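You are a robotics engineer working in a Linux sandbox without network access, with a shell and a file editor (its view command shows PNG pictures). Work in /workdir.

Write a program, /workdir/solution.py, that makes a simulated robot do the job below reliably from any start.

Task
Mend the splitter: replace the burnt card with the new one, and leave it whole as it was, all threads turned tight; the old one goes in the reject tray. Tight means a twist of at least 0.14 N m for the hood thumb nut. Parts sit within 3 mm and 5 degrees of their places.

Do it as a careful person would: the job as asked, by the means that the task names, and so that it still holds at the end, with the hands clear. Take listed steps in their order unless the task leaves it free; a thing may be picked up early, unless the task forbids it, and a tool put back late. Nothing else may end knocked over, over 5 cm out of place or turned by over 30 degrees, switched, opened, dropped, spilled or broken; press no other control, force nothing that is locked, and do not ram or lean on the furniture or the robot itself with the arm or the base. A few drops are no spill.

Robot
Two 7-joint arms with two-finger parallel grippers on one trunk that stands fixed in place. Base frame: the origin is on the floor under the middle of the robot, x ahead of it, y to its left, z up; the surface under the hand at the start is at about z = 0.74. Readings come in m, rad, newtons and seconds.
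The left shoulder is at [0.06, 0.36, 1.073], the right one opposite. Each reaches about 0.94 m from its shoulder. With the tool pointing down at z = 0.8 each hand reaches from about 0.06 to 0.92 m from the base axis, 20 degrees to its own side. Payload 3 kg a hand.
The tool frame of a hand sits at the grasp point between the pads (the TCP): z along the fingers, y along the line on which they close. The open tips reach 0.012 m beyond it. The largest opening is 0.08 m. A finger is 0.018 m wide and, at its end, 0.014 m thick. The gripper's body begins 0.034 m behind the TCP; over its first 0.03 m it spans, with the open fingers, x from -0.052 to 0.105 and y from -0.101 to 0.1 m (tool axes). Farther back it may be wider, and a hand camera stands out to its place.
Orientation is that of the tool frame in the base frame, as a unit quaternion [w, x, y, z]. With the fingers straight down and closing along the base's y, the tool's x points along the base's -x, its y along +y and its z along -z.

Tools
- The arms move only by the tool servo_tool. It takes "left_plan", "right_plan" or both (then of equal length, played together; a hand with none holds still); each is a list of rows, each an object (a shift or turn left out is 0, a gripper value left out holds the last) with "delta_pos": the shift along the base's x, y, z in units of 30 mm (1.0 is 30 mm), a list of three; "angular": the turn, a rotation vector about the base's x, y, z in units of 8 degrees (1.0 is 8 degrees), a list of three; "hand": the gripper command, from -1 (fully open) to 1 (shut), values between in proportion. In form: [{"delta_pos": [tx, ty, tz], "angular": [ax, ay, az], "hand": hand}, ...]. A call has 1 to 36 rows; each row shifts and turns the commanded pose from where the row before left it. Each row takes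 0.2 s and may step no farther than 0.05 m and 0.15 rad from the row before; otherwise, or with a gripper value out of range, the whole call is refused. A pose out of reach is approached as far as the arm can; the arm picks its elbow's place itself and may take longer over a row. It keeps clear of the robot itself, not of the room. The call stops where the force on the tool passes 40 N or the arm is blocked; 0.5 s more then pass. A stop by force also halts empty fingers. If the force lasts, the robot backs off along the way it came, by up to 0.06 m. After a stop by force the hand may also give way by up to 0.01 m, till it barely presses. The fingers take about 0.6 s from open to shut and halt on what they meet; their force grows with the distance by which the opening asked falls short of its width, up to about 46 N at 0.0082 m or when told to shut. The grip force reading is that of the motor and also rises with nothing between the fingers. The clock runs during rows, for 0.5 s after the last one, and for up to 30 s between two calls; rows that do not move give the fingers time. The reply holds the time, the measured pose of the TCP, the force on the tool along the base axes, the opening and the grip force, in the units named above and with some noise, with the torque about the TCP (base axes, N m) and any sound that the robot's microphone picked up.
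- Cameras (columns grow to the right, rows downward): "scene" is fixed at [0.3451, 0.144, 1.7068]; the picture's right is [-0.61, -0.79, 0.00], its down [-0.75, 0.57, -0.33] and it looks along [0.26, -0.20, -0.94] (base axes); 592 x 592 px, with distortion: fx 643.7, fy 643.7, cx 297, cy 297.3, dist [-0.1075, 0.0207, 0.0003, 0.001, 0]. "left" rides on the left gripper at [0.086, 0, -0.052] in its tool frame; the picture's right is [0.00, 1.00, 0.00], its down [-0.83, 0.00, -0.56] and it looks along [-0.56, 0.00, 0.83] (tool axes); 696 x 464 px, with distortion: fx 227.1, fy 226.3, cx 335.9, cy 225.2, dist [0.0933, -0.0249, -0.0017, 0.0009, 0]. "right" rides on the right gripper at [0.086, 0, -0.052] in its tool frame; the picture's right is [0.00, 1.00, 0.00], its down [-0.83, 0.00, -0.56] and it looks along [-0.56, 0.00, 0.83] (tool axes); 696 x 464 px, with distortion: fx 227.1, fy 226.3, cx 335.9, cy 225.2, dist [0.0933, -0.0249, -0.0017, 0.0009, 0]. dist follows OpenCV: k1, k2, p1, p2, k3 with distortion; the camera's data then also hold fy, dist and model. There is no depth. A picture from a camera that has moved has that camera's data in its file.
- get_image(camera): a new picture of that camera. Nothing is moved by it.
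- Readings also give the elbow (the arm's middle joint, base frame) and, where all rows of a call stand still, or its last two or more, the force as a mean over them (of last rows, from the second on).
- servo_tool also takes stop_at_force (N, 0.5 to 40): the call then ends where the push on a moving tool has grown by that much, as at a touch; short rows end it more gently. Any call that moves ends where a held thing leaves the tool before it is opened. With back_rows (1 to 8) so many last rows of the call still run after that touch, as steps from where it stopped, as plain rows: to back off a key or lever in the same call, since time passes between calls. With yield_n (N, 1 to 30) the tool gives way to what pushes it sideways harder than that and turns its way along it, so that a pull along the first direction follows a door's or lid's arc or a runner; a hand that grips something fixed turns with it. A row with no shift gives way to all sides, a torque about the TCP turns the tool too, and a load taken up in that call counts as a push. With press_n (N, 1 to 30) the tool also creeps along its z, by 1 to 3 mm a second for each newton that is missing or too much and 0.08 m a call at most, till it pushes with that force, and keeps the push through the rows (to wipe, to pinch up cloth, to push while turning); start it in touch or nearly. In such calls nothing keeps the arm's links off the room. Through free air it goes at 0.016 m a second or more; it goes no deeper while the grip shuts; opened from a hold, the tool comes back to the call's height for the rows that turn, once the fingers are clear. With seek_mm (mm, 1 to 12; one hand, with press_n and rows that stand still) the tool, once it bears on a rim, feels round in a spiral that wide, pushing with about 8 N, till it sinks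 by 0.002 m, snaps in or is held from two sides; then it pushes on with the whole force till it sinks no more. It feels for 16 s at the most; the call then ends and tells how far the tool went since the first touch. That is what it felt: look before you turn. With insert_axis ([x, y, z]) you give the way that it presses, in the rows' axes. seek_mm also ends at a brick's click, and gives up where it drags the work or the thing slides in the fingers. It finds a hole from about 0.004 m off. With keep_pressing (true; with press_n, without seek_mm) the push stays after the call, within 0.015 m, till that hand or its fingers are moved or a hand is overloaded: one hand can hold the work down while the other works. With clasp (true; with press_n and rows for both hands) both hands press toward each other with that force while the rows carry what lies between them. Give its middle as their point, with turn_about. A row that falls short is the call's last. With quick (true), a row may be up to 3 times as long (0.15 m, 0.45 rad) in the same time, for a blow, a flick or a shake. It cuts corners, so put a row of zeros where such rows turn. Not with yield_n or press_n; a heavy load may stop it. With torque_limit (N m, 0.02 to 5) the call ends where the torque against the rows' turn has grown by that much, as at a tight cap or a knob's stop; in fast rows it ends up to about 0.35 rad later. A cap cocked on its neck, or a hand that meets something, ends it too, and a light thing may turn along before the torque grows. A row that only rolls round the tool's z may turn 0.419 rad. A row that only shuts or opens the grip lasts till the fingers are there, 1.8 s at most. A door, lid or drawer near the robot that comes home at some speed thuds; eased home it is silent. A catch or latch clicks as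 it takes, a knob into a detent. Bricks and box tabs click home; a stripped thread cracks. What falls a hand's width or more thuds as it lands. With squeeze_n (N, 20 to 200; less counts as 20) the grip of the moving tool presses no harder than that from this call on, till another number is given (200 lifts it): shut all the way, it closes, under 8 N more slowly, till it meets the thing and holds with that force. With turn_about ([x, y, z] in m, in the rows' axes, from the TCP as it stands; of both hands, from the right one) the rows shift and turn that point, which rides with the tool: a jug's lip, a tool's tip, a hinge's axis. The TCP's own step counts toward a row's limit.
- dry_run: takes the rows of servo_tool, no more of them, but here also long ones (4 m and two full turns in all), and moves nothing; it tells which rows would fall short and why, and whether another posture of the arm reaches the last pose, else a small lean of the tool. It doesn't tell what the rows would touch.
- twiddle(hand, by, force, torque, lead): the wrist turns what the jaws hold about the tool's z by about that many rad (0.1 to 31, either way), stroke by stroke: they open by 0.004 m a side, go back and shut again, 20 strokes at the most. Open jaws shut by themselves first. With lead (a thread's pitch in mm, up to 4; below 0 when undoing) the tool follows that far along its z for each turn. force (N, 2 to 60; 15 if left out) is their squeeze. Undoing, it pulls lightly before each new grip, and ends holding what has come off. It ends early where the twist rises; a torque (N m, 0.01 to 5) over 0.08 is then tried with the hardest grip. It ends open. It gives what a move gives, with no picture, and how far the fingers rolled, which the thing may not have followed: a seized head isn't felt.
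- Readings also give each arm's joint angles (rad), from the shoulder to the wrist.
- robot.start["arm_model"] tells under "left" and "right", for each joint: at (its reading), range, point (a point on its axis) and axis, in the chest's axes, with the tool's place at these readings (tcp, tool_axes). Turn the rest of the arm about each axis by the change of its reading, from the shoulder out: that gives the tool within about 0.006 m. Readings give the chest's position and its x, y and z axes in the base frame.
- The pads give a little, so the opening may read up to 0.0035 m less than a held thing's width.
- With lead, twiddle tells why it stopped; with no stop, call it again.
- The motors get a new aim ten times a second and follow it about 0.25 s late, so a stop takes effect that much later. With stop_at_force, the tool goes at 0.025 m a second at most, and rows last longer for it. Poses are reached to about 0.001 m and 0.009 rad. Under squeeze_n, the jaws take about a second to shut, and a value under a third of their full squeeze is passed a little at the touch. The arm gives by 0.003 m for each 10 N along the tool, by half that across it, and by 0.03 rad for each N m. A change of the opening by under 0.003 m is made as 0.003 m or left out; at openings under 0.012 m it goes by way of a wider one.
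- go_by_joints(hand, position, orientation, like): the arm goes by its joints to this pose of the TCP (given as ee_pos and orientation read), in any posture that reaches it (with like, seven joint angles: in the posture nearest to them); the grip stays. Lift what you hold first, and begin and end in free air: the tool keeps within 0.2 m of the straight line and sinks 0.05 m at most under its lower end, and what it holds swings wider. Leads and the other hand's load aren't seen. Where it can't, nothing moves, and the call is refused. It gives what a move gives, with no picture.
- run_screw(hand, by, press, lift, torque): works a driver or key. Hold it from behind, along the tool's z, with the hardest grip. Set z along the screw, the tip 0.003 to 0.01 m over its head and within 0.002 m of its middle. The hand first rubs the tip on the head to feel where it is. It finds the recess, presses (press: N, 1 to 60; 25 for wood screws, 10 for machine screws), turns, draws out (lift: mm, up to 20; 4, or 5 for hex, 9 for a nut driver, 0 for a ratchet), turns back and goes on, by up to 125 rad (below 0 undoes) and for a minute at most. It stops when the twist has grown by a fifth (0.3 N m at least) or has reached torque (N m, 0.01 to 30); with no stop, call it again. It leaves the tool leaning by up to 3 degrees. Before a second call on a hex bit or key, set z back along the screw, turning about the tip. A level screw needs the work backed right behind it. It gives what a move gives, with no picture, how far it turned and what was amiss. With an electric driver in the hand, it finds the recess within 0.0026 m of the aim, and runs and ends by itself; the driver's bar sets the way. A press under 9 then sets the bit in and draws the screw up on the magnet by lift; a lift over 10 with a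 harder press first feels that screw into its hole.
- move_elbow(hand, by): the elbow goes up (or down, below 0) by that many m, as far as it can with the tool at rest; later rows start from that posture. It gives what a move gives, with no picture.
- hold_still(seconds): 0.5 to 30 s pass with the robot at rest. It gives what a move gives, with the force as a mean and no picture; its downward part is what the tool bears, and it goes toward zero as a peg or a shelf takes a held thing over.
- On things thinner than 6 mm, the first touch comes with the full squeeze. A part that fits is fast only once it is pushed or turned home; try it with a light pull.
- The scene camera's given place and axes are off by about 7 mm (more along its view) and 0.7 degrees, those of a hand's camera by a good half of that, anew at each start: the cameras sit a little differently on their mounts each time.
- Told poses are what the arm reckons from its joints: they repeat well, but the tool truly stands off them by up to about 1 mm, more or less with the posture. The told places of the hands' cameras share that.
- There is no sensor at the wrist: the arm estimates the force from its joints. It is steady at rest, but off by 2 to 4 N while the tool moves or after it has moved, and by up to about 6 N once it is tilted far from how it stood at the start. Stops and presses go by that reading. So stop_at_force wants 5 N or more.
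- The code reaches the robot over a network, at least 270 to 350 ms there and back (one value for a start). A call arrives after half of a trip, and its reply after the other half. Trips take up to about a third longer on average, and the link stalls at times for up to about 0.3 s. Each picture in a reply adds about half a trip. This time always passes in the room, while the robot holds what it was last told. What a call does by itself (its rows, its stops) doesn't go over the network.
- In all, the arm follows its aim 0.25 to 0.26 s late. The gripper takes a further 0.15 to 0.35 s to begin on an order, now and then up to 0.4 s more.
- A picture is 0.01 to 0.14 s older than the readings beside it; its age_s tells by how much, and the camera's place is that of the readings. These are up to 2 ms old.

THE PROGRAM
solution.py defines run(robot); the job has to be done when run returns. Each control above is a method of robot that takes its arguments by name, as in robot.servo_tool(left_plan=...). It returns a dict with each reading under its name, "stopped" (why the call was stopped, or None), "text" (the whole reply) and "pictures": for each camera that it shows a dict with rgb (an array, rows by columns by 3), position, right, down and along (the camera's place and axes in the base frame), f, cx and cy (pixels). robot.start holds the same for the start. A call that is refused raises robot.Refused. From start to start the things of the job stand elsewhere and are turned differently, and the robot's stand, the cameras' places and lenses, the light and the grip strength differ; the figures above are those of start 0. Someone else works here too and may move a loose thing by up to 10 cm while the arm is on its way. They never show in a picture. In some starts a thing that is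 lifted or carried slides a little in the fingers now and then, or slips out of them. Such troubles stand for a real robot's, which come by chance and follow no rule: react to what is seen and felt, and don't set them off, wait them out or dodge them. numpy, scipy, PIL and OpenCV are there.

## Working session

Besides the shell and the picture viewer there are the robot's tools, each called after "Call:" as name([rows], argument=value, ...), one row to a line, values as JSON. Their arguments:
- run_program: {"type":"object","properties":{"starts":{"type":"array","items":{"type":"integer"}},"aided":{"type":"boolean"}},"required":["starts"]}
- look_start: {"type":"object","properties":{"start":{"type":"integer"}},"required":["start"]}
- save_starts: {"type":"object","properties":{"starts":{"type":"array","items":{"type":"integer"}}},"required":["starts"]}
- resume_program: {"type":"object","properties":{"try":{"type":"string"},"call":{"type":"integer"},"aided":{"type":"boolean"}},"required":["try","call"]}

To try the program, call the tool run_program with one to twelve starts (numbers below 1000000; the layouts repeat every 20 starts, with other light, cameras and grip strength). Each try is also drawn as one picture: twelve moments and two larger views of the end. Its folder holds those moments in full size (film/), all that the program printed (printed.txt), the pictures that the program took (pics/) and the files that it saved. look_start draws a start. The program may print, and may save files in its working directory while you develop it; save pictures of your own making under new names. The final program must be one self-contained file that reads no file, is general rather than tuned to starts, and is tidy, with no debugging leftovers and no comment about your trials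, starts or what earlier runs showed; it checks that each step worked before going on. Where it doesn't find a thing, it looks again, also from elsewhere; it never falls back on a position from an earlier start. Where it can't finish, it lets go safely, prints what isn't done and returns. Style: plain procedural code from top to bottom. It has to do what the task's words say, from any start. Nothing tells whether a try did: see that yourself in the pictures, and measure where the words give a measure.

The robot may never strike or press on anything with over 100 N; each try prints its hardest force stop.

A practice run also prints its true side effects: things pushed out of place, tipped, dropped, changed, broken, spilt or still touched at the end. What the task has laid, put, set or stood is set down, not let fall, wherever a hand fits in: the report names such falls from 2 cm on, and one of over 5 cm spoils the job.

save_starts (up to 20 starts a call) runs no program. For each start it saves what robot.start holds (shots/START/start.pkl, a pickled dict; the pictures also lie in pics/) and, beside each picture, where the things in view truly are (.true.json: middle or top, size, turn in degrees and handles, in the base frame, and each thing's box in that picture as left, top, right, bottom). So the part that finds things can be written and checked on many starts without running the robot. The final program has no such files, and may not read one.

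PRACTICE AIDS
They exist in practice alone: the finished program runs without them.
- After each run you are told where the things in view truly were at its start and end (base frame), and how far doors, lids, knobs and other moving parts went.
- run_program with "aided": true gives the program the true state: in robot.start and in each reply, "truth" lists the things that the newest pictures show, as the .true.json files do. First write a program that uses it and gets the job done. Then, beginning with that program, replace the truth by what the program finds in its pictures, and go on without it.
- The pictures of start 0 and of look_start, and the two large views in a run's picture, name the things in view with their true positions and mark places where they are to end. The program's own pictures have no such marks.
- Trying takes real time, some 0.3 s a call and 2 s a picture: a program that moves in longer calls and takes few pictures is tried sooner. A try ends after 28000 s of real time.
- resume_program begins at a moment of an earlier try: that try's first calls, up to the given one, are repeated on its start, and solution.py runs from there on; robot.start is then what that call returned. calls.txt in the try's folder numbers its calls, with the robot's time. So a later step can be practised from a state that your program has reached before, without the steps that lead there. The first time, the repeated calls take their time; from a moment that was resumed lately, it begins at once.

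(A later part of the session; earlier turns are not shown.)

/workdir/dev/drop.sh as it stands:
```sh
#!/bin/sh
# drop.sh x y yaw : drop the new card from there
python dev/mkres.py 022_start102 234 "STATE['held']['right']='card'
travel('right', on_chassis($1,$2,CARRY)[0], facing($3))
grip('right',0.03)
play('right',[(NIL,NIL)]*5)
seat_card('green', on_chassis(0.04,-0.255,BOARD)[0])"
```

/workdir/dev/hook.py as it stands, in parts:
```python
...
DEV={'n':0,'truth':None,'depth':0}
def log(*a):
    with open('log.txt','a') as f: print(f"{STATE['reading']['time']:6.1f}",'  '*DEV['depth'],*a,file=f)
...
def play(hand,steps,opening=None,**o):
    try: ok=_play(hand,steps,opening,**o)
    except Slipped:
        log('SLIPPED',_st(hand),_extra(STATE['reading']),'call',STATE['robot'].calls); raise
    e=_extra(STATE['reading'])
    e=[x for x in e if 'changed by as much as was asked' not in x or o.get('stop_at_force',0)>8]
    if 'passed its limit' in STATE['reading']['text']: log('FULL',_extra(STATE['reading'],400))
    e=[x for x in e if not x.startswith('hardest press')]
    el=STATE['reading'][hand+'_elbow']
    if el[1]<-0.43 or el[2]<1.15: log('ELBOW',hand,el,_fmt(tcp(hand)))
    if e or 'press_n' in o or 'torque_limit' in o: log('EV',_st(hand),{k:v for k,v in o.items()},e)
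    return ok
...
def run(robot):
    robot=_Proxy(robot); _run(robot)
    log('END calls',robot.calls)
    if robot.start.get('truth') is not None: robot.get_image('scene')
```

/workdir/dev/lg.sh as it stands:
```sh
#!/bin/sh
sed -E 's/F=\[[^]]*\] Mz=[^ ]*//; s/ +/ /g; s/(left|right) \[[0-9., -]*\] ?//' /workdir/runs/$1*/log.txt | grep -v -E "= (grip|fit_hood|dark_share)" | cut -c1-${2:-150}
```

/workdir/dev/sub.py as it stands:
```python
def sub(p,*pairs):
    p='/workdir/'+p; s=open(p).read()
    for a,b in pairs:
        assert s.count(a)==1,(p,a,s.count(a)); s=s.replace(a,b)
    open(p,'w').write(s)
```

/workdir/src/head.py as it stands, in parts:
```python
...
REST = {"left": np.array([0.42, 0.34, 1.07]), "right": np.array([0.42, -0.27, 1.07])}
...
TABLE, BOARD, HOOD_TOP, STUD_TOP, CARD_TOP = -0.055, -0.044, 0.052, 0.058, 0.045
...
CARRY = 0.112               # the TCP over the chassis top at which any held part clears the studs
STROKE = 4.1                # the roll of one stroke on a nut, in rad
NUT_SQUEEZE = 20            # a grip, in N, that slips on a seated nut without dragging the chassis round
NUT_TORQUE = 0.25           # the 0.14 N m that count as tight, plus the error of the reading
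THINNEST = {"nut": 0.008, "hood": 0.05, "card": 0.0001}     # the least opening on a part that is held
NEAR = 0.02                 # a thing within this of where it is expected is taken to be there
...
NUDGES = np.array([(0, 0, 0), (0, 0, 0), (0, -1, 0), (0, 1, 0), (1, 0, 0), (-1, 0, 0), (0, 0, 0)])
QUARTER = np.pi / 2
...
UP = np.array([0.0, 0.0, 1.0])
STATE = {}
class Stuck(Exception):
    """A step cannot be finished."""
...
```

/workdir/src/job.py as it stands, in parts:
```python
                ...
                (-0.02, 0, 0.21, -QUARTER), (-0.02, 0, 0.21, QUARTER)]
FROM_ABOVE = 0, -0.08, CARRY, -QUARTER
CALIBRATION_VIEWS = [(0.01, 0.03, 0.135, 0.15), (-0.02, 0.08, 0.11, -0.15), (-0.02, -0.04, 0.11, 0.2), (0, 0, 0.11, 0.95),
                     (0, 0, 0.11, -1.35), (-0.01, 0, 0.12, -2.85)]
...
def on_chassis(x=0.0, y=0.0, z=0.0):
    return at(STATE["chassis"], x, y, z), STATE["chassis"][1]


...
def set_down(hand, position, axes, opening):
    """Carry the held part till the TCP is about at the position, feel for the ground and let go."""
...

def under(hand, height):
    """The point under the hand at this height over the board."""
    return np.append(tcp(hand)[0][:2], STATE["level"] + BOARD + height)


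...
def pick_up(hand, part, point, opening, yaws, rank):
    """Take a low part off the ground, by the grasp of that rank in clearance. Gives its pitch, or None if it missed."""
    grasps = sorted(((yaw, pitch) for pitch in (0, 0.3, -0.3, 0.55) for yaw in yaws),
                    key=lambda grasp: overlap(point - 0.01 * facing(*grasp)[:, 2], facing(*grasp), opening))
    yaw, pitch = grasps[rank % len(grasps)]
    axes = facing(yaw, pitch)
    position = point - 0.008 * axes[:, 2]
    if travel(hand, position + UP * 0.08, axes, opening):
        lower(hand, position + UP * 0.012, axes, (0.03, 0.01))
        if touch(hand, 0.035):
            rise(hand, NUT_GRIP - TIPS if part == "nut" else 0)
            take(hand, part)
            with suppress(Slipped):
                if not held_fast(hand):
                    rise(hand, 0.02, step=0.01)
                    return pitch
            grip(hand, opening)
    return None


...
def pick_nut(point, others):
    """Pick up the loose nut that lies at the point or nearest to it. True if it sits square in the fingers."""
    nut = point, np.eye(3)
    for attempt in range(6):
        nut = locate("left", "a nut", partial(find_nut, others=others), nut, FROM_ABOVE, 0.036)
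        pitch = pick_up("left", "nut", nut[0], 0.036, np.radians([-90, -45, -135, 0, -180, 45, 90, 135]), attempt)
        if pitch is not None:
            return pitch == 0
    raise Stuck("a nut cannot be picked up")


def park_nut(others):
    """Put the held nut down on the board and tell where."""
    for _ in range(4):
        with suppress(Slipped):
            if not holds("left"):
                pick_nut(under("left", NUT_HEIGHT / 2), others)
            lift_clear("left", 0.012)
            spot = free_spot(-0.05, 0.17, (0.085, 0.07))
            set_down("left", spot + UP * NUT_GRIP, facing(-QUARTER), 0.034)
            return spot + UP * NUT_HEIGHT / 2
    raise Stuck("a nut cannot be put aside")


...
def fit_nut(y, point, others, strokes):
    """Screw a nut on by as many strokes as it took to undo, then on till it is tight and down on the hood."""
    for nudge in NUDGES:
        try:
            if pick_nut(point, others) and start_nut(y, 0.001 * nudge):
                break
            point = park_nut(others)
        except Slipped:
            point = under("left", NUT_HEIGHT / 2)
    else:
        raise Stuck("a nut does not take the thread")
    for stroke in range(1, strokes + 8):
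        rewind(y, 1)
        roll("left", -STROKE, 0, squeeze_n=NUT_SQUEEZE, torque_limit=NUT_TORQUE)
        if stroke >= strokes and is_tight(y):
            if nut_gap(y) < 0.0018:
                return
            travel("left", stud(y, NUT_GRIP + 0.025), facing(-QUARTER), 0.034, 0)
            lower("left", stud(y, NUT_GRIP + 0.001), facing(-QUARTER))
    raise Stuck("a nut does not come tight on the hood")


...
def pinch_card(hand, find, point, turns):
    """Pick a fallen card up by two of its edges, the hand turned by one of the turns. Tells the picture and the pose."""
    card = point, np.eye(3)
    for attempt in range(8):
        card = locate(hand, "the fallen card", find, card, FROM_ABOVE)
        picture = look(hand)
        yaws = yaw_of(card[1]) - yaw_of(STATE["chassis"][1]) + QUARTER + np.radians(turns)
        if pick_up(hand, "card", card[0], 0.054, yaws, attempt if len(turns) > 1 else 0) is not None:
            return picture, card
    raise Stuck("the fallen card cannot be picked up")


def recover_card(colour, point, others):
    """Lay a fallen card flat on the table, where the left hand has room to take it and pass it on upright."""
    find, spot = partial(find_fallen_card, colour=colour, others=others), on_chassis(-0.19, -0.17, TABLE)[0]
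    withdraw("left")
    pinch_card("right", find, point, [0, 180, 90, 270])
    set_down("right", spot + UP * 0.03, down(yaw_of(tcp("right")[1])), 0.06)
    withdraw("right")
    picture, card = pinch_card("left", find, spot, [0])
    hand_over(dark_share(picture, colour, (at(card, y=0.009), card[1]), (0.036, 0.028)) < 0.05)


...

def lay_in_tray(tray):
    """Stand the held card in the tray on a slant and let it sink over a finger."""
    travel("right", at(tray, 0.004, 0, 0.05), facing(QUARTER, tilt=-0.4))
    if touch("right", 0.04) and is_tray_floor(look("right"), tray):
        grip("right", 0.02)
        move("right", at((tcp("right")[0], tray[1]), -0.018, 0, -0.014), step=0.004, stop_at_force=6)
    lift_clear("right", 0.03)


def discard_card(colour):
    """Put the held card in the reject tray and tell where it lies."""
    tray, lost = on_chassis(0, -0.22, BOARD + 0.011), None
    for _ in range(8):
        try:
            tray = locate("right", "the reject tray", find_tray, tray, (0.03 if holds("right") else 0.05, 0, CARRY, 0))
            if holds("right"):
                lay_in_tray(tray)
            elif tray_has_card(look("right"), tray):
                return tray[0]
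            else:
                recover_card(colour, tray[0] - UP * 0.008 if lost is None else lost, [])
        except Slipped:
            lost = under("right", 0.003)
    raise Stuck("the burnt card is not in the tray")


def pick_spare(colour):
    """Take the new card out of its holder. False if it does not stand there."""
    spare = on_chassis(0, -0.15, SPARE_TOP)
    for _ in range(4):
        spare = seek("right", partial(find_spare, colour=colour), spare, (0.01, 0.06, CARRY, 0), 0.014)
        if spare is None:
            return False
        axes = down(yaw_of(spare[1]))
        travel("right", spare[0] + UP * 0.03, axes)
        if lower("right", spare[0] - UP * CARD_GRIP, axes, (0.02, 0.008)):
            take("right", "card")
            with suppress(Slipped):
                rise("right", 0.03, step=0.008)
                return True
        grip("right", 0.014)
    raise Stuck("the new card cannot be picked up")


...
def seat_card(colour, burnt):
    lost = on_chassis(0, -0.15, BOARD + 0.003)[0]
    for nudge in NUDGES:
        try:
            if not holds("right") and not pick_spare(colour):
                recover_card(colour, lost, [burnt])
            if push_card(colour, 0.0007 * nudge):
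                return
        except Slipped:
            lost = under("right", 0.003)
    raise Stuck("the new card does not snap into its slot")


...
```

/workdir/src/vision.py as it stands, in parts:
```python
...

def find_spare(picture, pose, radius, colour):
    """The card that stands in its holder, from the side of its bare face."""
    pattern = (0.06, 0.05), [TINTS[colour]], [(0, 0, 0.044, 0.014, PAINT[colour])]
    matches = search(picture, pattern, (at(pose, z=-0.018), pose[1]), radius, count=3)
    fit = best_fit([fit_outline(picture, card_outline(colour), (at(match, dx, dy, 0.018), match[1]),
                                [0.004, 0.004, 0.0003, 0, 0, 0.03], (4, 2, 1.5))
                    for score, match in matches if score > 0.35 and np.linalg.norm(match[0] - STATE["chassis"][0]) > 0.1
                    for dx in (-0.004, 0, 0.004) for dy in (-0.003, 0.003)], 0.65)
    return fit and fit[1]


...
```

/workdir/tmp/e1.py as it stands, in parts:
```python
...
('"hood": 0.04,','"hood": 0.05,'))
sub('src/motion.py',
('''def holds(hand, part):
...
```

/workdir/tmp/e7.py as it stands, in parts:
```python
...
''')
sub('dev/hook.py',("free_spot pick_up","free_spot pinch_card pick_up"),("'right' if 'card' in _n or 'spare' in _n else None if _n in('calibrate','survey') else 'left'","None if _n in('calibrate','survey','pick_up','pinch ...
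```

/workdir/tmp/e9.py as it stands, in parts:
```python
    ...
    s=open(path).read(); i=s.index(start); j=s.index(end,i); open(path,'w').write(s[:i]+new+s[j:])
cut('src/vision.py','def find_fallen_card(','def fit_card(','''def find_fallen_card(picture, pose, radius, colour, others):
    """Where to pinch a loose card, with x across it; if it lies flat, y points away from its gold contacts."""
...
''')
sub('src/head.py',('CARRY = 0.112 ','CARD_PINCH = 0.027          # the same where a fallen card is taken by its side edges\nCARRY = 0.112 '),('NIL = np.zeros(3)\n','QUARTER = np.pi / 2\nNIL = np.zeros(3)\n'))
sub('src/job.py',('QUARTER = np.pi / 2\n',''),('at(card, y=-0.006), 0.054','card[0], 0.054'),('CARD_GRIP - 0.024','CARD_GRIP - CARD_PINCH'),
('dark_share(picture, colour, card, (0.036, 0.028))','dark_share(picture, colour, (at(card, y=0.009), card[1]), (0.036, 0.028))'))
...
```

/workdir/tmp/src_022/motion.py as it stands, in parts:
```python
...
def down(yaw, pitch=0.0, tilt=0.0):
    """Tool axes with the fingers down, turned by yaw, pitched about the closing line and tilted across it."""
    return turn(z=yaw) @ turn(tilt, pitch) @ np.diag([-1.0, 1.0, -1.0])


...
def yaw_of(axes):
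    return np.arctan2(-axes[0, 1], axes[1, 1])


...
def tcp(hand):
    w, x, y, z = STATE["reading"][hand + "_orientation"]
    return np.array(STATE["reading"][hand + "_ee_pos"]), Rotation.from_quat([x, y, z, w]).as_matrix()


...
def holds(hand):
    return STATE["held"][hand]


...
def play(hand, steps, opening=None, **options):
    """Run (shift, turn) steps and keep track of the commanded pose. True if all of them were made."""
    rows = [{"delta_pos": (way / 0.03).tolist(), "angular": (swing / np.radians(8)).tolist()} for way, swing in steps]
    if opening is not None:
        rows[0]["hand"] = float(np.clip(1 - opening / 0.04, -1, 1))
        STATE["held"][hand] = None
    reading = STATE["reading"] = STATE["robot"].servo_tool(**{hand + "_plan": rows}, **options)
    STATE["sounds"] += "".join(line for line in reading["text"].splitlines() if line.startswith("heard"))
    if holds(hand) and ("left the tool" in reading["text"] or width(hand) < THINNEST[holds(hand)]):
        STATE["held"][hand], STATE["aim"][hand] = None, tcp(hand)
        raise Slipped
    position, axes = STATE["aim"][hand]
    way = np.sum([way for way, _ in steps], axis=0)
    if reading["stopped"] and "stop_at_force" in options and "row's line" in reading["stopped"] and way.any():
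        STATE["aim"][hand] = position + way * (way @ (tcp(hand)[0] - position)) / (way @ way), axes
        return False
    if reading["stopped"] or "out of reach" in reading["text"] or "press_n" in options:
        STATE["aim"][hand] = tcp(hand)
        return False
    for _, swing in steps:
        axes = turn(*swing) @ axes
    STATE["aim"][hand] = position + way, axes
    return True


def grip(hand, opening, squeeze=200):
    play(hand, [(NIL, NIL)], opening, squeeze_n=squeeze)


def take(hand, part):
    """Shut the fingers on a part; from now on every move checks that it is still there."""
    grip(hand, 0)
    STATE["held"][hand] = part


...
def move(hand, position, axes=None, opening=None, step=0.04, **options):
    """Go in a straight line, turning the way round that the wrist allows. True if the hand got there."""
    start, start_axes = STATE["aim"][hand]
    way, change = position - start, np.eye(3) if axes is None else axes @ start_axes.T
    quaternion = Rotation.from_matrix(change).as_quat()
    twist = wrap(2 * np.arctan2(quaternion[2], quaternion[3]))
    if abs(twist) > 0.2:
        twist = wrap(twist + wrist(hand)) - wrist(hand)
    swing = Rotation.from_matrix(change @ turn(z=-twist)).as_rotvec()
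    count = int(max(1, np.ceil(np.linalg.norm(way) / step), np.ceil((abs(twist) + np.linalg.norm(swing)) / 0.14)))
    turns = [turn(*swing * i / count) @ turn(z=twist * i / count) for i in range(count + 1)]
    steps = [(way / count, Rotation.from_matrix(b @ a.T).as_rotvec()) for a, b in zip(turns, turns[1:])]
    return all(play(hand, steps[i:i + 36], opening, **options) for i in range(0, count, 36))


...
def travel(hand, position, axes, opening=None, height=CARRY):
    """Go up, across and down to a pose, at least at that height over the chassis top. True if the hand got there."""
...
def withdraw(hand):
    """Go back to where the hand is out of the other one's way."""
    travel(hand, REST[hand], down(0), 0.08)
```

Call:
resume_program(try="022_start102", call=234, aided=true)

```text
start 102: the program ran to its end; ended at 647 s after 127 calls; force stops 0; side effects: vs green on the floor; picture: runs/025_start102/film.png
truly, at the start (base frame, m): card hood middle [0.615, 0.12, 0.821], turned -90.0 degrees; card middle [0.58, -0.043, 0.777], turned -90.0 degrees; hood thumb nut middle [0.615, 0.176, 0.852], turned -90.0 degrees; hood thumb nut middle [0.615, 0.064, 0.852], turned -90.0 degrees; reject tray top [0.655, -0.135, 0.755], turned -90.0 degrees; splitter chassis middle [0.613, 0.12, 0.802], turned -90.0 degrees; reject tray middle [0.655, -0.135, 0.762], turned -90.0 degrees; repair board middle [0.625, 0.12, 0.751], turned -90.0 degrees; splitter leaflet middle [0.861, 0.069, 0.873], turned -93.0 degrees
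truly, at the end (base frame, m): card hood middle [0.636, 0.361, 0.777], turned -90.0 degrees; card middle [0.615, 0.147, 0.819], turned -90.0 degrees; card middle [0.181, 0.076, 0.051], turned 11.0 degrees; card middle [0.615, 0.087, 0.819], turned -90.0 degrees; hood thumb nut middle [0.557, 0.289, 0.756], turned 81.0 degrees; hood thumb nut middle [0.556, 0.359, 0.756], turned 88.0 degrees; burnt card middle [0.659, -0.136, 0.759], turned -179.0 degrees; reject tray top [0.655, -0.135, 0.755], turned -90.0 degrees; splitter chassis middle [0.613, 0.12, 0.802], turned -90.0 degrees; reject tray middle [0.655, -0.135, 0.762], turned -90.0 degrees; repair board middle [0.625, 0.12, 0.751], turned -90.0 degrees
```

```bash
cd /workdir && dev/lg.sh 025 160 | sed -n '/> recover_card/,$p' | head -70
```

```text
 479.1 > recover_card green [614.2 -29.8 753.9] [[ 654.5 -134.7 750.9]] call 259
 481.0 > pinch_card right . [614.2 -29.8 753.9] [0, 180, 90, 270] call 260
 487.7 pic 8 call 263 
 490.6 pic 9 call 266 notebook[950, -370, 746]y-98t0
 490.6 = seek right -> [647.7 -40.5 756.5]r[ -0. -0. -169.4] 
 492.3 pic 10 call 268 
 492.3 > pick_up right card [647.7 -40.5 756.5] 0.0540 . 0 call 268
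 505.4 = lower right -> True r p=[647.6 -40.6 776.5]r[ -0.4 0. 100.5] w=0.0538 g=0.0
 509.7 = touch right 0.0350 -> True r p=[647.7 -40.8 763.4]r[ -0.4 0. 100.5] w=0.0538 g=0.1
 514.1 = held_fast right -> False r p=[647.5 -40.8 768.2]r[ -0.4 0. 100.5] w=0.0421 g=48.9
 515.5 < pick_up -> 0 r p=[647.6 -40.7 788.2]r[ -0.4 0. 100.5] w=0.0421 g=49.4
 515.5 < pinch_card -> . r p=[647.6 -40.7 788.2]r[ -0.4 0. 100.5] w=0.0421 g=49.4
 519.4 SLIPPED r p=[424.2 -50.7 906.5]r[ -0.3 -0.3 100.5] w=0.0322 g=0.0 ['heard: thud', 'stopped in row 6 (right hand): the held thing left the tool; the comma
 519.4 > pick_spare green call 281
 522.8 EV r p=[624. 29.7 907.3]r[-0.1 -0.1 -0.2] w=0.014 g=0.0 {} ['heard: thud, thud']
 524.0 pic 11 call 284 card[155, 121, 51]y37t5
 524.0 > survey right . [614.2 -29.8 798.9]r[0. 0. 0.1] call 284
 529.3 pic 12 call 287 card[155, 121, 51]y36t5
 533.0 pic 13 call 290 card[155, 121, 51]y35t5
 538.6 pic 14 call 293 card[156, 122, 51]y34t5
 542.7 pic 15 call 296 card[156, 122, 51]y33t5
 548.2 pic 16 call 299 card[156, 122, 51]y32t5
 548.2 < survey -> [ 653. -109.2 798.9]r[ 0. -0. -1.6] 
 553.7 pic 17 call 302 card[157, 122, 51]y31t5
 553.7 > survey right . [ 653. -109.2 798.9]r[ 0. -0. -1.6] call 302
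 558.0 pic 18 call 305 card[157, 123, 51]y30t5
 561.8 pic 19 call 308 card[157, 123, 51]y29t5
 566.0 pic 20 call 311 card[158, 123, 51]y28t5
 570.0 pic 21 call 314 card[158, 123, 51]y27t5
 575.4 pic 22 call 317 card[158, 123, 51]y26t5
 575.4 < survey -> [ 656.8 -113. 798.8]r[ 0. -0. -6.3] 
 580.8 pic 23 call 320 card[159, 123, 51]y25t5
 580.8 > survey right . [ 656.8 -113. 798.8]r[ 0. -0. -6.3] call 320
 584.8 pic 24 call 323 card[160, 122, 52]y24t5
 588.5 pic 25 call 326 card[160, 122, 51]y23t5
 592.5 pic 26 call 329 card[161, 122, 51]y22t5
 596.5 pic 27 call 332 card[164, 116, 51]y22t5
 601.9 pic 28 call 335 card[168, 106, 51]y20t5
 609.3 pic 29 call 338 card[170, 103, 51]y19t5
 609.3 < survey -> None 
 609.3 = seek right 0.0140 -> None 
 609.3 < pick_spare -> False r p=[ 635.9 -113.4 1004.9]r[ 0.1 0.1 90.1] w=0.014 g=0.1
 609.3 > recover_card green [424.2 -50.7 753.9] [[ 654.5 -134.7 750.9]] call 338
 611.2 > pinch_card right . [424.2 -50.7 753.9] [0, 180, 90, 270] call 339
 618.1 pic 30 call 342 card[173, 96, 51]y17t5
 618.1 > survey right . [424.2 -50.7 753.9]r[0. 0. 0.] call 342
 623.1 pic 31 call 345 card[176, 89, 51]y16t5
 626.6 pic 32 call 348 card[176, 90, 51]y16t5
 630.6 pic 33 call 351 card[177, 86, 51]y15t5
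 634.1 pic 34 call 354 card[178, 84, 51]y14t5
 639.0 pic 35 call 357 card[180, 79, 52]y13t5
 646.1 pic 36 call 360 card[181, 78, 51]y12t5
 646.1 < survey -> None 
 646.1 = seek right -> None 
 646.1 STUCK the fallen card is not to be found
 646.1 END 360
 646.1 pic 37 call 361 scene card[181, 76, 51]y12t5
```

```bash
cd /workdir && cat > tmp/e10.py <<'E'
import sys,re; sys.path.insert(0,'dev')
from sub import sub
sub('src/motion.py',('''def take(hand, part):
    """Shut the fingers on a part; from now on every move checks that it is still there."""
    grip(hand, 0)
''','''def take(hand, part, squeeze=200):
    """Shut the fingers on a part; from now on every move checks that it is still there."""
    grip(hand, 0, squeeze)
'''),('''        STATE["held"][hand], STATE["aim"][hand] = None, tcp(hand)
''','''        STATE["held"][hand], STATE["aim"][hand], STATE["lost at"] = None, tcp(hand), tcp(hand)[0]
'''))
sub('src/job.py',('''            take(hand, part)
            with suppress(Slipped):
                if not held''','''            take(hand, part, 200 if part == "nut" else LIGHT_SQUEEZE)
            with suppress(Slipped):
                if not held'''),
('''def under(hand, height):
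    """The point under the hand at this height over the board."""
    return np.append(tcp(hand)[0][:2], STATE["level"] + BOARD + height)
''','''def fallen(height):
    """The point at this height over the board under where a part was last lost."""
    return np.append(STATE["lost at"][:2], STATE["level"] + BOARD + height)
'''),
('''    set_down("right", spot + UP * 0.03, down(yaw_of(tcp("right")[1])), 0.06)
''','''    axes = down(yaw_of(tcp("right")[1]))
    travel("right", tcp("right")[0] * [1, 1, 0] + UP * (STATE["level"] + CARRY), axes)
    move("right", spot + UP * (CARRY - TABLE), step=0.012)
    set_down("right", spot + UP * 0.03, axes, 0.06)
'''),
('def pick_spare(colour):','def pick_spare(colour, burnt):'),('partial(find_spare, colour=colour)','partial(find_spare, colour=colour, others=[burnt])'),('not pick_spare(colour)','not pick_spare(colour, burnt)'),
('''    lost = on_chassis(0, -0.15, BOARD + 0.003)[0]
    for nudge in NUDGES:
        try:
''','''    STATE["lost at"] = on_chassis(0, -0.15)[0]
    for nudge in NUDGES:
        with suppress(Slipped):
'''),('recover_card(colour, lost, [burnt])','recover_card(colour, [burnt])'),
('''        except Slipped:
            lost = under("right", 0.003)
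    raise Stuck("the new''','''    raise Stuck("the new'''),
('''    tray, lost = on_chassis(0, -0.22, BOARD + 0.011), None
    for _ in range(8):
        try:
''','''    tray = on_chassis(0, -0.22, BOARD + 0.011)
    for _ in range(8):
        with suppress(Slipped):
'''),('''                lay_in_tray(tray)
''','''                lay_in_tray(tray)
                STATE["lost at"] = tray[0]
'''),('''recover_card(colour, tray[0] - UP * 0.008 if lost is None else lost, [])
        except Slipped:
            lost = under("right", 0.003)
''','''recover_card(colour, [])
'''),('def recover_card(colour, point, others):','def recover_card(colour, others):'),('pinch_card("right", find, point, [0','pinch_card("right", find, fallen(0.003), [0'))
s=open('src/job.py').read(); s=s.replace('under("left", ','fallen(').replace('NUT_SQUEEZE','LIGHT_SQUEEZE'); open('src/job.py','w').write(s)
sub('src/head.py',('NUT_SQUEEZE = 20            # a grip, in N, that slips on a seated nut without dragging the chassis round','LIGHT_SQUEEZE = 20          # a grip, in N, that slips on a seated nut without dragging the chassis round'))
sub('src/vision.py',('def find_spare(picture, pose, radius, colour):','def find_spare(picture, pose, radius, colour, others):'),
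('''for score, match in matches if score > 0.35 and np.linalg.norm(match[0] - STATE["chassis"][0]) > 0.1
''','''for score, match in matches if score > 0.35 and np.linalg.norm(match[0] - STATE["chassis"][0]) > 0.1
                    and all(np.linalg.norm((match[0] - other)[:2]) > 0.04 for other in others)
'''))
E
python tmp/e10.py; grep -n "under(" src/*.py; dev/drop.sh 0.03 -0.14 0.2
```

```text
1196 solution.py
/workdir/runs/022_start102/state_0227.pkl
```

Call:
resume_program(try="022_start102", call=234, aided=true)

```text
start 102: the program ran to its end; ended at 744 s after 171 calls; force stops 1, the hardest at 40 N; side effects: pressed on wallx- with the arm or base; picture: runs/026_start102/film.png
truly, at the start (base frame, m): card hood middle [0.615, 0.12, 0.821], turned -90.0 degrees; card middle [0.58, -0.043, 0.777], turned -90.0 degrees; hood thumb nut middle [0.615, 0.176, 0.852], turned -90.0 degrees; hood thumb nut middle [0.615, 0.064, 0.852], turned -90.0 degrees; reject tray top [0.655, -0.135, 0.755], turned -90.0 degrees; splitter chassis middle [0.613, 0.12, 0.802], turned -90.0 degrees; reject tray middle [0.655, -0.135, 0.762], turned -90.0 degrees; repair board middle [0.625, 0.12, 0.751], turned -90.0 degrees; splitter leaflet middle [0.861, 0.069, 0.873], turned -93.0 degrees
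truly, at the end (base frame, m): card hood middle [0.636, 0.361, 0.777], turned -90.0 degrees; card middle [0.615, 0.147, 0.819], turned -90.0 degrees; card middle [0.615, 0.117, 0.819], turned -90.0 degrees; card middle [0.615, 0.087, 0.819], turned -90.0 degrees; hood thumb nut middle [0.558, 0.289, 0.756], turned 81.0 degrees; hood thumb nut middle [0.556, 0.359, 0.756], turned 88.0 degrees; burnt card middle [0.659, -0.136, 0.759], turned -179.0 degrees; reject tray top [0.655, -0.135, 0.755], turned -90.0 degrees; splitter chassis middle [0.614, 0.12, 0.802], turned -90.0 degrees; repair board middle [0.625, 0.12, 0.751], turned -90.0 degrees; splitter leaflet middle [0.861, 0.069, 0.873], turned -93.0 degrees; reject tray middle [0.655, -0.135, 0.762], turned -90.0 degrees
```

```bash
cd /workdir && dev/lg.sh 026 160 | sed -n '/> recover_card/,$p' | grep -v -E "pic [0-9]+ call [0-9]+ $" | head -60
```

```text
 479.8 > recover_card green [[ 654.5 -134.7 750.9]] call 259
 481.6 > pinch_card right . [614.2 -29.8 753.9] [0, 180, 90, 270] call 260
 490.9 pic 9 call 266 notebook[950, -370, 746]y-98t0
 490.9 = seek right -> [648.6 -40.1 757.5]r[ -0. -0. -169.7] 
 492.6 > pick_up right card [648.6 -40.1 757.5] 0.0540 . 0 call 268
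 505.6 = lower right -> True r p=[648.7 -40.3 777.6]r[ 0. -0.4 100.1] w=0.0538 g=0.0
 509.7 = touch right 0.0350 -> True r p=[648.7 -40.4 763.3]r[ 0. -0.1 100.1] w=0.0538 g=0.1
 514.2 = held_fast right -> False r p=[648.9 -40.2 768.3]r[ 0.1 -0.3 100.1] w=0.0426 g=17.3
 515.6 < pick_up -> 0 r p=[648.8 -40.1 788.3]r[ 0. -0.3 100.1] w=0.0426 g=17.6
 515.6 < pinch_card -> . r p=[648.8 -40.1 788.3]r[ 0. -0.3 100.1] w=0.0426 g=17.6
 532.6 = touch right 0.0500 -> True r p=[424.6 -49.4 752.2]r[ -0.1 -0.1 100.1] w=0.0426 g=17.8
 535.8 = set_down right 0.0600 -> None r p=[424.7 -49.6 772.1]r[ -0.1 -0.1 100.1] w=0.0595 g=0.0
 541.3 > pinch_card left . [424.3 -50.3 739.9] [0] call 290
 545.0 EV l p=[ 423.2 -121.4 910.3]r[ 0. 0.4 -88.3] w=0.0798 g=0.0 {} ['left hand out of reach, approached as far as the arm can: row 13 (row 13: the arm would 
 546.2 pic 11 call 293 card[426, -54, 742]y21t92
 546.2 = seek left -> [425.2 -50.6 739.3]r[ -0. -0. -171.3] 
 548.2 > pick_up left card [425.2 -50.6 739.3] 0.0540 . 0 call 295
 557.8 = lower left -> True l p=[425.3 -50.7 759.7]r[ 0. 0. -81.2] w=0.0538 g=0.0
 561.4 = touch left 0.0350 -> True l p=[425.8 -50.5 752.2]r[ 0. 0. -81.2] w=0.0538 g=0.1
 565.8 = held_fast left -> False l p=[425.5 -49.9 757.6]r[ 0. 0. -81.2] w=0.0424 g=16.1
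 567.2 < pick_up -> 0 l p=[425.1 -50.4 777.3]r[ 0. 0.1 -81.2] w=0.0424 g=17.0
 567.2 < pinch_card -> . l p=[425.1 -50.4 777.3]r[ 0. 0.1 -81.2] w=0.0424 g=17.0
 567.2 > hand_over True call 306
 570.9 SLIPPED l p=[453.3 37.2 922.2]r[ 0. -0.1 -73.7] w=0.027 g=0.1 ['heard: thud', 'stopped in row 3 (left hand): the held thing left the tool; the commanded 
 570.9 > pick_spare green [ 654.5 -134.7 750.9] call 308
 573.6 EV r p=[ 419.4 -271.7 1068.8]r[ 0.2 0.1 -0.3] w=0.0796 g=0.1 {} ['the right forearm leant on something, up to 68 N', 'stopped in row 1 (right hand): the 
 574.8 pic 13 call 311 card[451, 36, 744]y-96t90
 574.8 > survey right . [614.2 -29.8 798.9]r[0. 0. 0.1] call 311
 578.2 EV r p=[ 421.4 -278.6 1065. ]r[ 0.2 0. -0.7] w=0.0796 g=0.1 {} ['the right forearm leant on something, up to 166 N', 'stopped in row 1 (right hand): the 
 582.0 EV r p=[ 495.1 -102.1 1036.2]r[ 0.1 0. -0.3] w=0.0796 g=0.0 {} ['right hand out of reach, approached as far as the arm can: row 6 (row 6: the arm would m
 588.6 FULL ['right hand out of reach, approached as far as the arm can: row 4 (row 4: the arm would meet the other arm; short by 0.033 m and 0.0 rad)', 'hardes
 588.6 EV r p=[ 515.6 -87.3 1004.2]r[0. 0.1 0.1] w=0.0796 g=0.0 {} ['right hand out of reach, approached as far as the arm can: row 4 (row 4: the arm would meet
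 591.9 EV r p=[ 536. -73.5 1004.7]r[ -0.1 -0.3 -22.4] w=0.0796 g=0.0 {} ['right hand out of reach, approached as far as the arm can: row 4 (row 4: the arm would
 597.4 EV r p=[ 576.6 -53.7 1008.9]r[ 1. 2.3 32.3] w=0.0796 g=0.0 {} ['right hand out of reach, approached as far as the arm can: row 9 (row 9: the arm would me
 598.6 < survey -> None 
 598.6 = seek right 0.0140 -> None 
 598.6 < pick_spare -> False r p=[ 576.8 -53.5 1008.9]r[ 1. 2.3 32.2] w=0.0796 g=0.1
 598.6 > recover_card green [[ 654.5 -134.7 750.9]] call 329
 602.0 > pinch_card right . [453.3 37.2 753.9] [0, 180, 90, 270] call 330
 607.8 = seek right -> [452.8 21. 746.4]r[0. 0. 1.5] 
 609.5 > pick_up right card [452.8 21. 746.4] 0.0540 . 0 call 335
 622.4 = lower right -> True r p=[452. 20.8 765.4]r[-0.1 -0.3 91.3] w=0.0536 g=0.1
 626.2 = touch right 0.0350 -> True r p=[452.4 20.7 752.2]r[ 0. -0.1 91.4] w=0.0536 g=0.0
 630.5 = held_fast right -> False r p=[452.9 20.6 757.4]r[ 0. -0.3 91.4] w=0.0432 g=17.6
 631.9 < pick_up -> 0 r p=[452.6 20.6 777.4]r[ 0. -0.3 91.4] w=0.0432 g=17.5
 631.9 < pinch_card -> . r p=[452.6 20.6 777.4]r[ 0. -0.3 91.4] w=0.0432 g=17.5
 646.7 = touch right 0.0500 -> True r p=[424.5 -50.1 752.6]r[-0.1 -0.3 91.5] w=0.0432 g=17.5
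 650.0 = set_down right 0.0600 -> None r p=[424.4 -50.7 772.4]r[-0.1 -0.3 91.5] w=0.0603 g=0.0
 655.2 > pinch_card left . [424.3 -50.3 739.9] [0] call 357
 658.7 EV l p=[ 423. -121.5 911.6]r[ -0.1 0. -87.7] w=0.0798 g=0.1 {} ['left hand out of reach, approached as far as the arm can: row 13 (row 13: the arm would 
 660.0 pic 22 call 360 card[425, -24, 744]y-91t90
 660.0 > survey left . [424.3 -50.3 739.9]r[0. 0. 0.] call 360
 664.8 < survey -> [433.1 -18.9 723.4]r[ 0. 0. 177.5] 
 669.8 = seek left -> [423.4 -21.1 729.9]r[ 0. 0. 180.] 
 671.5 > pick_up left card [423.4 -21.1 729.9] 0.0540 . 0 call 368
 680.8 = lower left -> True l p=[423.8 -20.5 752.3]r[ -0.1 -0.1 -89.9] w=0.0541 g=0.2
 683.5 = touch left 0.0350 -> True l p=[423.8 -20.4 752.3]r[ -0.1 -0.1 -89.9] w=0.0541 g=0.0
 687.8 = held_fast left -> False l p=[423.2 -20.7 757.1]r[ 0.4 0.4 -89.8] w=0.0432 g=16.5
 689.2 < pick_up -> 0 l p=[423.1 -20.6 777.4]r[ 0.4 0.4 -90. ] w=0.0432 g=16.2
 689.2 < pinch_card -> . l p=[423.1 -20.6 777.4]r[ 0.4 0.4 -90. ] w=0.0432 g=16.2
```

```bash
cd /workdir && grep -E "leant|ELBOW|FULL" runs/026_start102/log.txt | cut -c1-420 | head -8; grep -E " pic " runs/026_start102/log.txt | awk '$1>540' | cut -c1-150 | head -12;  dev/lg.sh 026 190 | awk '$1>689' | grep -v -E "pic [0-9]+ call [0-9]+ $" | head -30
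```

```text
 573.6      EV r p=[ 419.4 -271.7 1068.8]r[ 0.2  0.1 -0.3] F=[-2.8, -0.8, 0.9] Mz=0.04 w=0.0796 g=0.1 {} ['the right forearm leant on something, up to 68 N', 'stopped in row 1 (right hand): the arm was blocked (forearm on something outside); the commanded pose is now the measured one']
 578.2        EV r p=[ 421.4 -278.6 1065. ]r[ 0.2  0.  -0.7] F=[-2.0, 1.6, -0.5] Mz=0.07 w=0.0796 g=0.1 {} ['the right forearm leant on something, up to 166 N', 'stopped in row 1 (right hand): the arm was blocked; the commanded pose is now the measured one']
 588.6        FULL ['right hand out of reach, approached as far as the arm can: row 4 (row 4: the arm would meet the other arm; short by 0.033 m and 0.0 rad)', 'hardest press of base, trunk or arm so far: 166 N', 'stopped in row 4 (left hand): the force on the tool passed its limit at 40 N (the readings are from after the stop) (hand on the other arm); the commanded pose is now the measured one']
 546.2        pic 11 call 293 left [0.217, 0.24, 1.333] card[426, -54, 742]y21t92
 548.2        pic 12 call 295 left [0.217, 0.24, 1.333]
 574.8      pic 13 call 311 right [-0.0231, -0.4172, 1.384] card[451, 36, 744]y-96t90
 579.4        pic 14 call 314 right [-0.0191, -0.424, 1.383]
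 583.3        pic 15 call 317 right [0.108, -0.3338, 1.395]
 586.5        pic 16 call 320 right [0.1619, -0.3141, 1.3801]
 589.8        pic 17 call 323 right [0.1389, -0.3122, 1.386]
 593.2        pic 18 call 326 right [0.1552, -0.2999, 1.38]
 598.6        pic 19 call 329 right [0.2352, -0.3499, 1.3479]
 607.8        pic 20 call 333 right [0.137, -0.254, 1.372]
 609.5        pic 21 call 335 right [0.137, -0.254, 1.372]
 660.0        pic 22 call 360 left [0.219, 0.2428, 1.333] card[425, -24, 744]y-91t90
 689.2 < pick_up -> 0 l p=[423.1 -20.6 777.4]r[ 0.4 0.4 -90. ] w=0.0432 g=16.2
 689.2 < pinch_card -> . l p=[423.1 -20.6 777.4]r[ 0.4 0.4 -90. ] w=0.0432 g=16.2
 689.2 > hand_over False call 379
 705.5 = lower right -> True r p=[498. 151.1 969.2]r[ -0.3 -0. -152.7] w=0.0195 g=0.0
 714.9 < hand_over -> None l p=[ 419.4 340.7 1070.7]r[-0.1 0.1 0. ] w=0.0801 g=0.1
 714.9 < recover_card -> None r p=[497.9 150.6 969. ]r[ 0.3 -0.2 -152.7] w=0.0008 g=48.7
 714.9 > push_card green [0. 0. 0.] call 389
 721.8 pic 26 call 392 card[614, 116, 886]y-70t1(in r [ 0.4 -3.5 21. ])
 721.8 = seek right -> [614.2 119.9 794.9]r[ 0. -0. 0.2] 
 723.7 > aim_card green call 393
 728.4 pic 27 call 396 card[614, 117, 886]y-90t1(in r [-0. -2.9 20.9])
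 728.4 = fit_card green 0.0150 -> 0.83:[613.5 119.9 908.2]r[ 0. 0.3 -0.1] 
 728.4 = fit_card red 0.0080 -> 0.92:[615.2 149.9 840.5]r[ 0. -0.2 0.2] 
 728.4 < aim_card -> [615.8 119.9 838.6]r[ 0. -0.3 0.2] r p=[614. 119.9 906.9]r[ 0. 0. -0.1] w=0.0008 g=48.8
 734.1 = lower right -> True r p=[615.1 120.2 849.7]r[-0.1 -0.5 0.3] w=0.0008 g=48.5
 736.3 = touch right 0.0130 -> False r p=[615.7 120.5 840.2]r[-0.1 -0.5 0.3] w=0.0008 g=49.0
 739.5 EV r p=[615.5 120.4 839.2]r[ 0.1 -0.3 0.5] w=0.0008 g=48.8 {'press_n': 30} ['heard: snap']
 743.7 < push_card -> True r p=[615.3 120.2 848.7]r[-0.1 -0.5 0.5] w=0.0138 g=0.0
 743.7 < seat_card -> None r p=[615.3 120.2 848.7]r[-0.1 -0.5 0.5] w=0.0138 g=0.0
 743.7 END 404
 743.7 pic 28 call 405 scene card[615, 117, 819]y-90t0(in r [ 0.6 -3.1 29.7]) nut[558, 289, 756]y81t0 chassis[614, 120, 802]y-90t0
```

View /workdir/runs/026_start102/film.png

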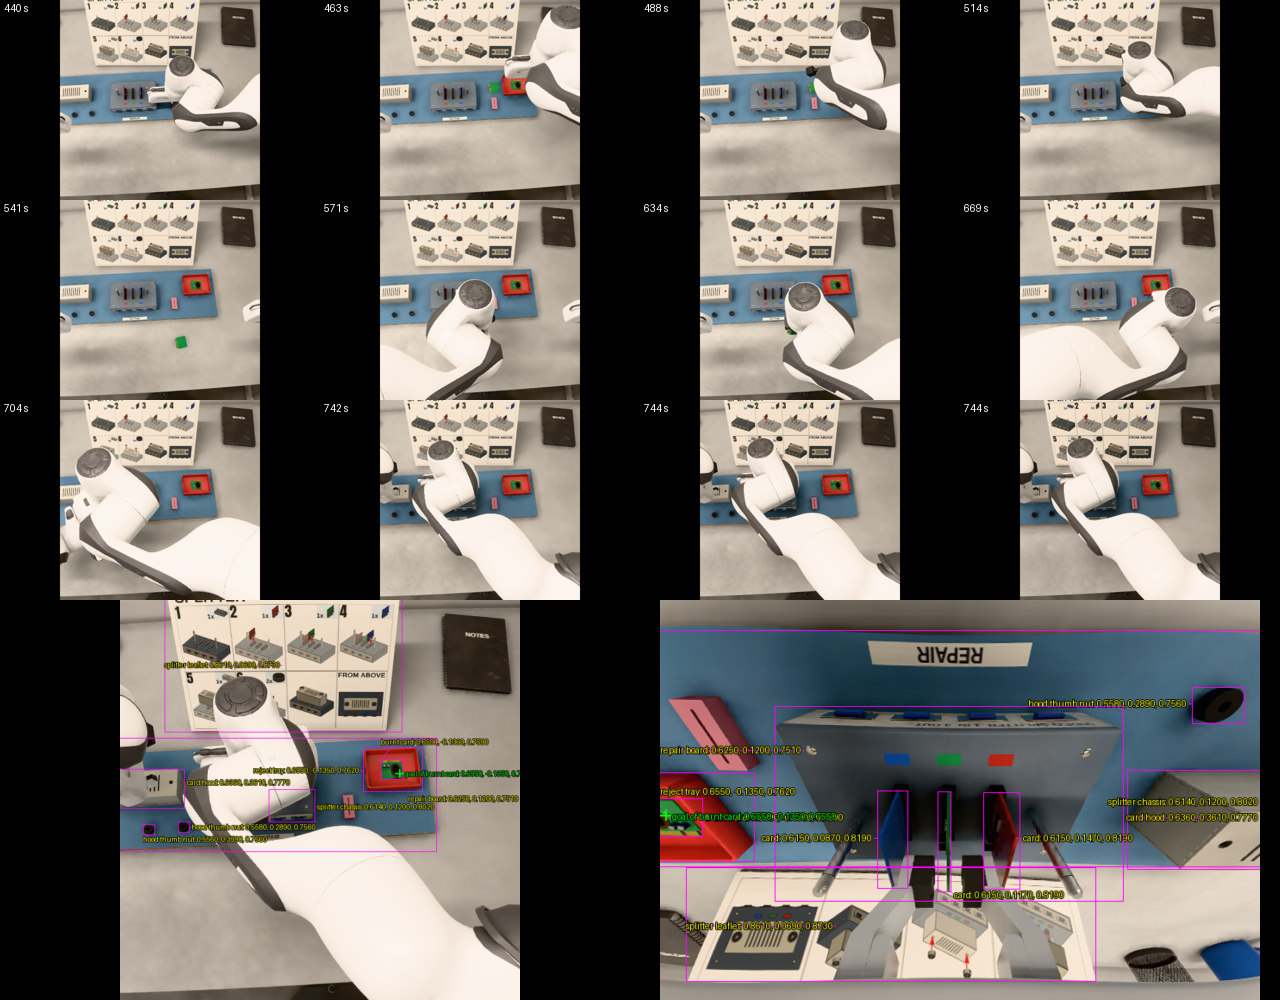

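```bash
cd /workdir && cat > tmp/e11.py <<'E'
import sys,re; sys.path.insert(0,'dev')
from sub import sub
sub('src/head.py',('THINNEST = {"nut": 0.008, "hood": 0.05, "card": 0.0001}     # the least opening on a part that is held',
 'THINNEST = {"nut": 0.008, "hood": 0.05, "card": 0.0001, "fallen card": 0.035}   # the least opening on a held part'))
sub('src/motion.py',('''    count = int(max(1, np.ceil(np.linalg.norm(way) / step)''','''    step = min(step, 0.012) if holds(hand) == "fallen card" else step
    count = int(max(1, np.ceil(np.linalg.norm(way) / step)'''))
sub('src/job.py',('''    axes = down(yaw_of(tcp("right")[1]))
    travel("right", tcp("right")[0] * [1, 1, 0] + UP * (STATE["level"] + CARRY), axes)
    move("right", spot + UP * (CARRY - TABLE), step=0.012)
    set_down("right", spot + UP * 0.03, axes, 0.06)
''','''    set_down("right", spot + UP * 0.03, down(yaw_of(tcp("right")[1])), 0.06)
'''),('pick_up(hand, "card", card[0]','pick_up(hand, "fallen card", card[0]'),('on_chassis(-0.19, -0.17, TABLE)[0]\n    withdraw("left")\n','on_chassis(-0.18, -0.06, TABLE)[0]\n'),
('find, card, FROM_ABOVE)','find, card, (0.08, 0, CARRY, 0))'),
('''    for nudge in NUDGES:
        with suppress(Slipped):
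            if not holds("right") and''','''    for nudge in NUDGES:
        withdraw("left")
        with suppress(Slipped):
            if not holds("right") and'''),
('''    for _ in range(8):
        with suppress(Slipped):
            tray =''','''    for _ in range(8):
        withdraw("left")
        with suppress(Slipped):
            tray ='''),
('partial(find_nut, others=others), nut, FROM_ABOVE, 0.036)','partial(find_nut, others=others), nut, (0, -0.08, CARRY, -QUARTER), 0.036)'),
('FROM_ABOVE = 0, -0.08, CARRY, -QUARTER\n',''))
sub('src/motion.py',('''    travel(hand, REST[hand], down(0), 0.08)
''','''    if np.linalg.norm(tcp(hand)[0] - REST[hand]) > 0.01:
        travel(hand, REST[hand], down(0), 0.08)
'''))
sub('dev/hook.py',("    if el[1]<-0.43 or el[2]<1.15:","    if hand=='right': DEV['el']=min(DEV.get('el',(0,)),(el[1],STATE['reading']['time']))\n    if el[1]<-0.39 or el[2]<1.15:"),("log('END calls',robot.calls)","log('END calls',robot.calls,'elbow',DEV.get('el'))"))
E
python tmp/e11.py; grep -h " pic .* right \[" runs/02[123]_start*/log.txt | sed -E 's/.* right \[[-0-9.]+, ([-0-9.]+),.*/\1/' | sort -n | head -3; dev/drop.sh 0 0 0.0
```

```text
-0.3951
-0.387
-0.3851
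1196 solution.py
/workdir/runs/022_start102/state_0227.pkl
```

Call:
resume_program(try="022_start102", call=234, aided=true)

```text
start 102: the program ran to its end; ended at 589 s after 99 calls; force stops 0; side effects: none; picture: runs/027_start102/film.png
truly, at the start (base frame, m): card hood middle [0.615, 0.12, 0.821], turned -90.0 degrees; card middle [0.58, -0.043, 0.777], turned -90.0 degrees; hood thumb nut middle [0.615, 0.176, 0.852], turned -90.0 degrees; hood thumb nut middle [0.615, 0.064, 0.852], turned -90.0 degrees; reject tray top [0.655, -0.135, 0.755], turned -90.0 degrees; splitter chassis middle [0.613, 0.12, 0.802], turned -90.0 degrees; reject tray middle [0.655, -0.135, 0.762], turned -90.0 degrees; repair board middle [0.625, 0.12, 0.751], turned -90.0 degrees; splitter leaflet middle [0.861, 0.069, 0.873], turned -93.0 degrees
truly, at the end (base frame, m): card hood middle [0.636, 0.361, 0.777], turned -90.0 degrees; card middle [0.615, 0.147, 0.819], turned -90.0 degrees; card middle [0.604, 0.122, 0.805], turned 2.0 degrees; card middle [0.615, 0.087, 0.819], turned -90.0 degrees; hood thumb nut middle [0.557, 0.289, 0.756], turned 81.0 degrees; hood thumb nut middle [0.556, 0.359, 0.756], turned 88.0 degrees; burnt card middle [0.419, 0.062, 0.744], turned 172.0 degrees; reject tray top [0.655, -0.135, 0.755], turned -90.0 degrees; splitter chassis middle [0.613, 0.12, 0.802], turned -90.0 degrees; repair board middle [0.625, 0.12, 0.751], turned -90.0 degrees; reject tray middle [0.655, -0.135, 0.762], turned -90.0 degrees
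```

```bash
cd /workdir && dev/lg.sh 027 160 | grep -v -E "pic [0-9]+ call [0-9]+ $|pinch_card|survey" | head -50
```

```text
 448.0 > seat_card green [ 654.5 -134.7 750.9] call 238
 448.0 > pick_spare green [ 654.5 -134.7 750.9] call 238
 450.6 pic 1 call 241 hood[636, 361, 777]y-90t0 card[615, 147, 819]y-90t0 card[604, 122, 805]y2t98 card[615, 87, 819]y-90t0 nut[557, 289, 756]y81t0 nut[556, 359
 478.8 = seek right 0.0140 -> None 
 478.8 < pick_spare -> False r p=[ 593.5 -29.7 1005.9]r[-0.1 -0.3 90. ] w=0.0138 g=0.1
 478.8 > recover_card green [[ 654.5 -134.7 750.9]] call 259
 490.9 pic 10 call 268 notebook[950, -370, 746]y-98t0
 505.8 = seek right -> [ 670.5 -137.7 753.3]r[ 0. 0. 78.7] 
 507.5 > pick_up right fallen card [ 670.5 -137.7 753.3] 0.0540 . 0 call 282
 516.6 = lower right -> True r p=[ 670.6 -138.1 774. ]r[ 0.2 0.1 -11.1] w=0.0538 g=0.1
 520.1 = touch right 0.0350 -> True r p=[ 670.3 -137.9 766.9]r[ 0. 0. -11.1] w=0.0538 g=0.1
 524.6 = held_fast right -> False r p=[ 670. -138. 771.9]r[ 0. 0. -11.1] w=0.0432 g=17.8
 526.0 < pick_up -> 0 r p=[ 670.4 -138. 792.2]r[ 0. 0. -11.1] w=0.0432 g=17.5
 544.3 = touch right 0.0500 -> True r p=[433.6 59.8 752.2]r[ 0. 0. -11.1] w=0.0432 g=17.3
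 547.6 = set_down right 0.0600 -> None r p=[433.7 60.3 771.9]r[ 0. 0. -11.1] w=0.0603 g=0.0
 553.2 ELBOW [ 421.1 -226.8 1047.1]r[ 0.3 -0.3 -1.1]
 553.2 EV r p=[ 421.1 -226.8 1047.1]r[ 0.3 -0.3 -1.1] w=0.0801 g=0.0 {} ['the right forearm leant on something, up to 24 N', 'stopped in row 10 (right hand): th
 557.1 pic 16 call 305 BURNT[419, 62, 744]y172t90
 587.5 = seek left -> None 
 587.5 STUCK the fallen card is not to be found
 587.5 END 332
 587.5 pic 26 call 333 scene 
```

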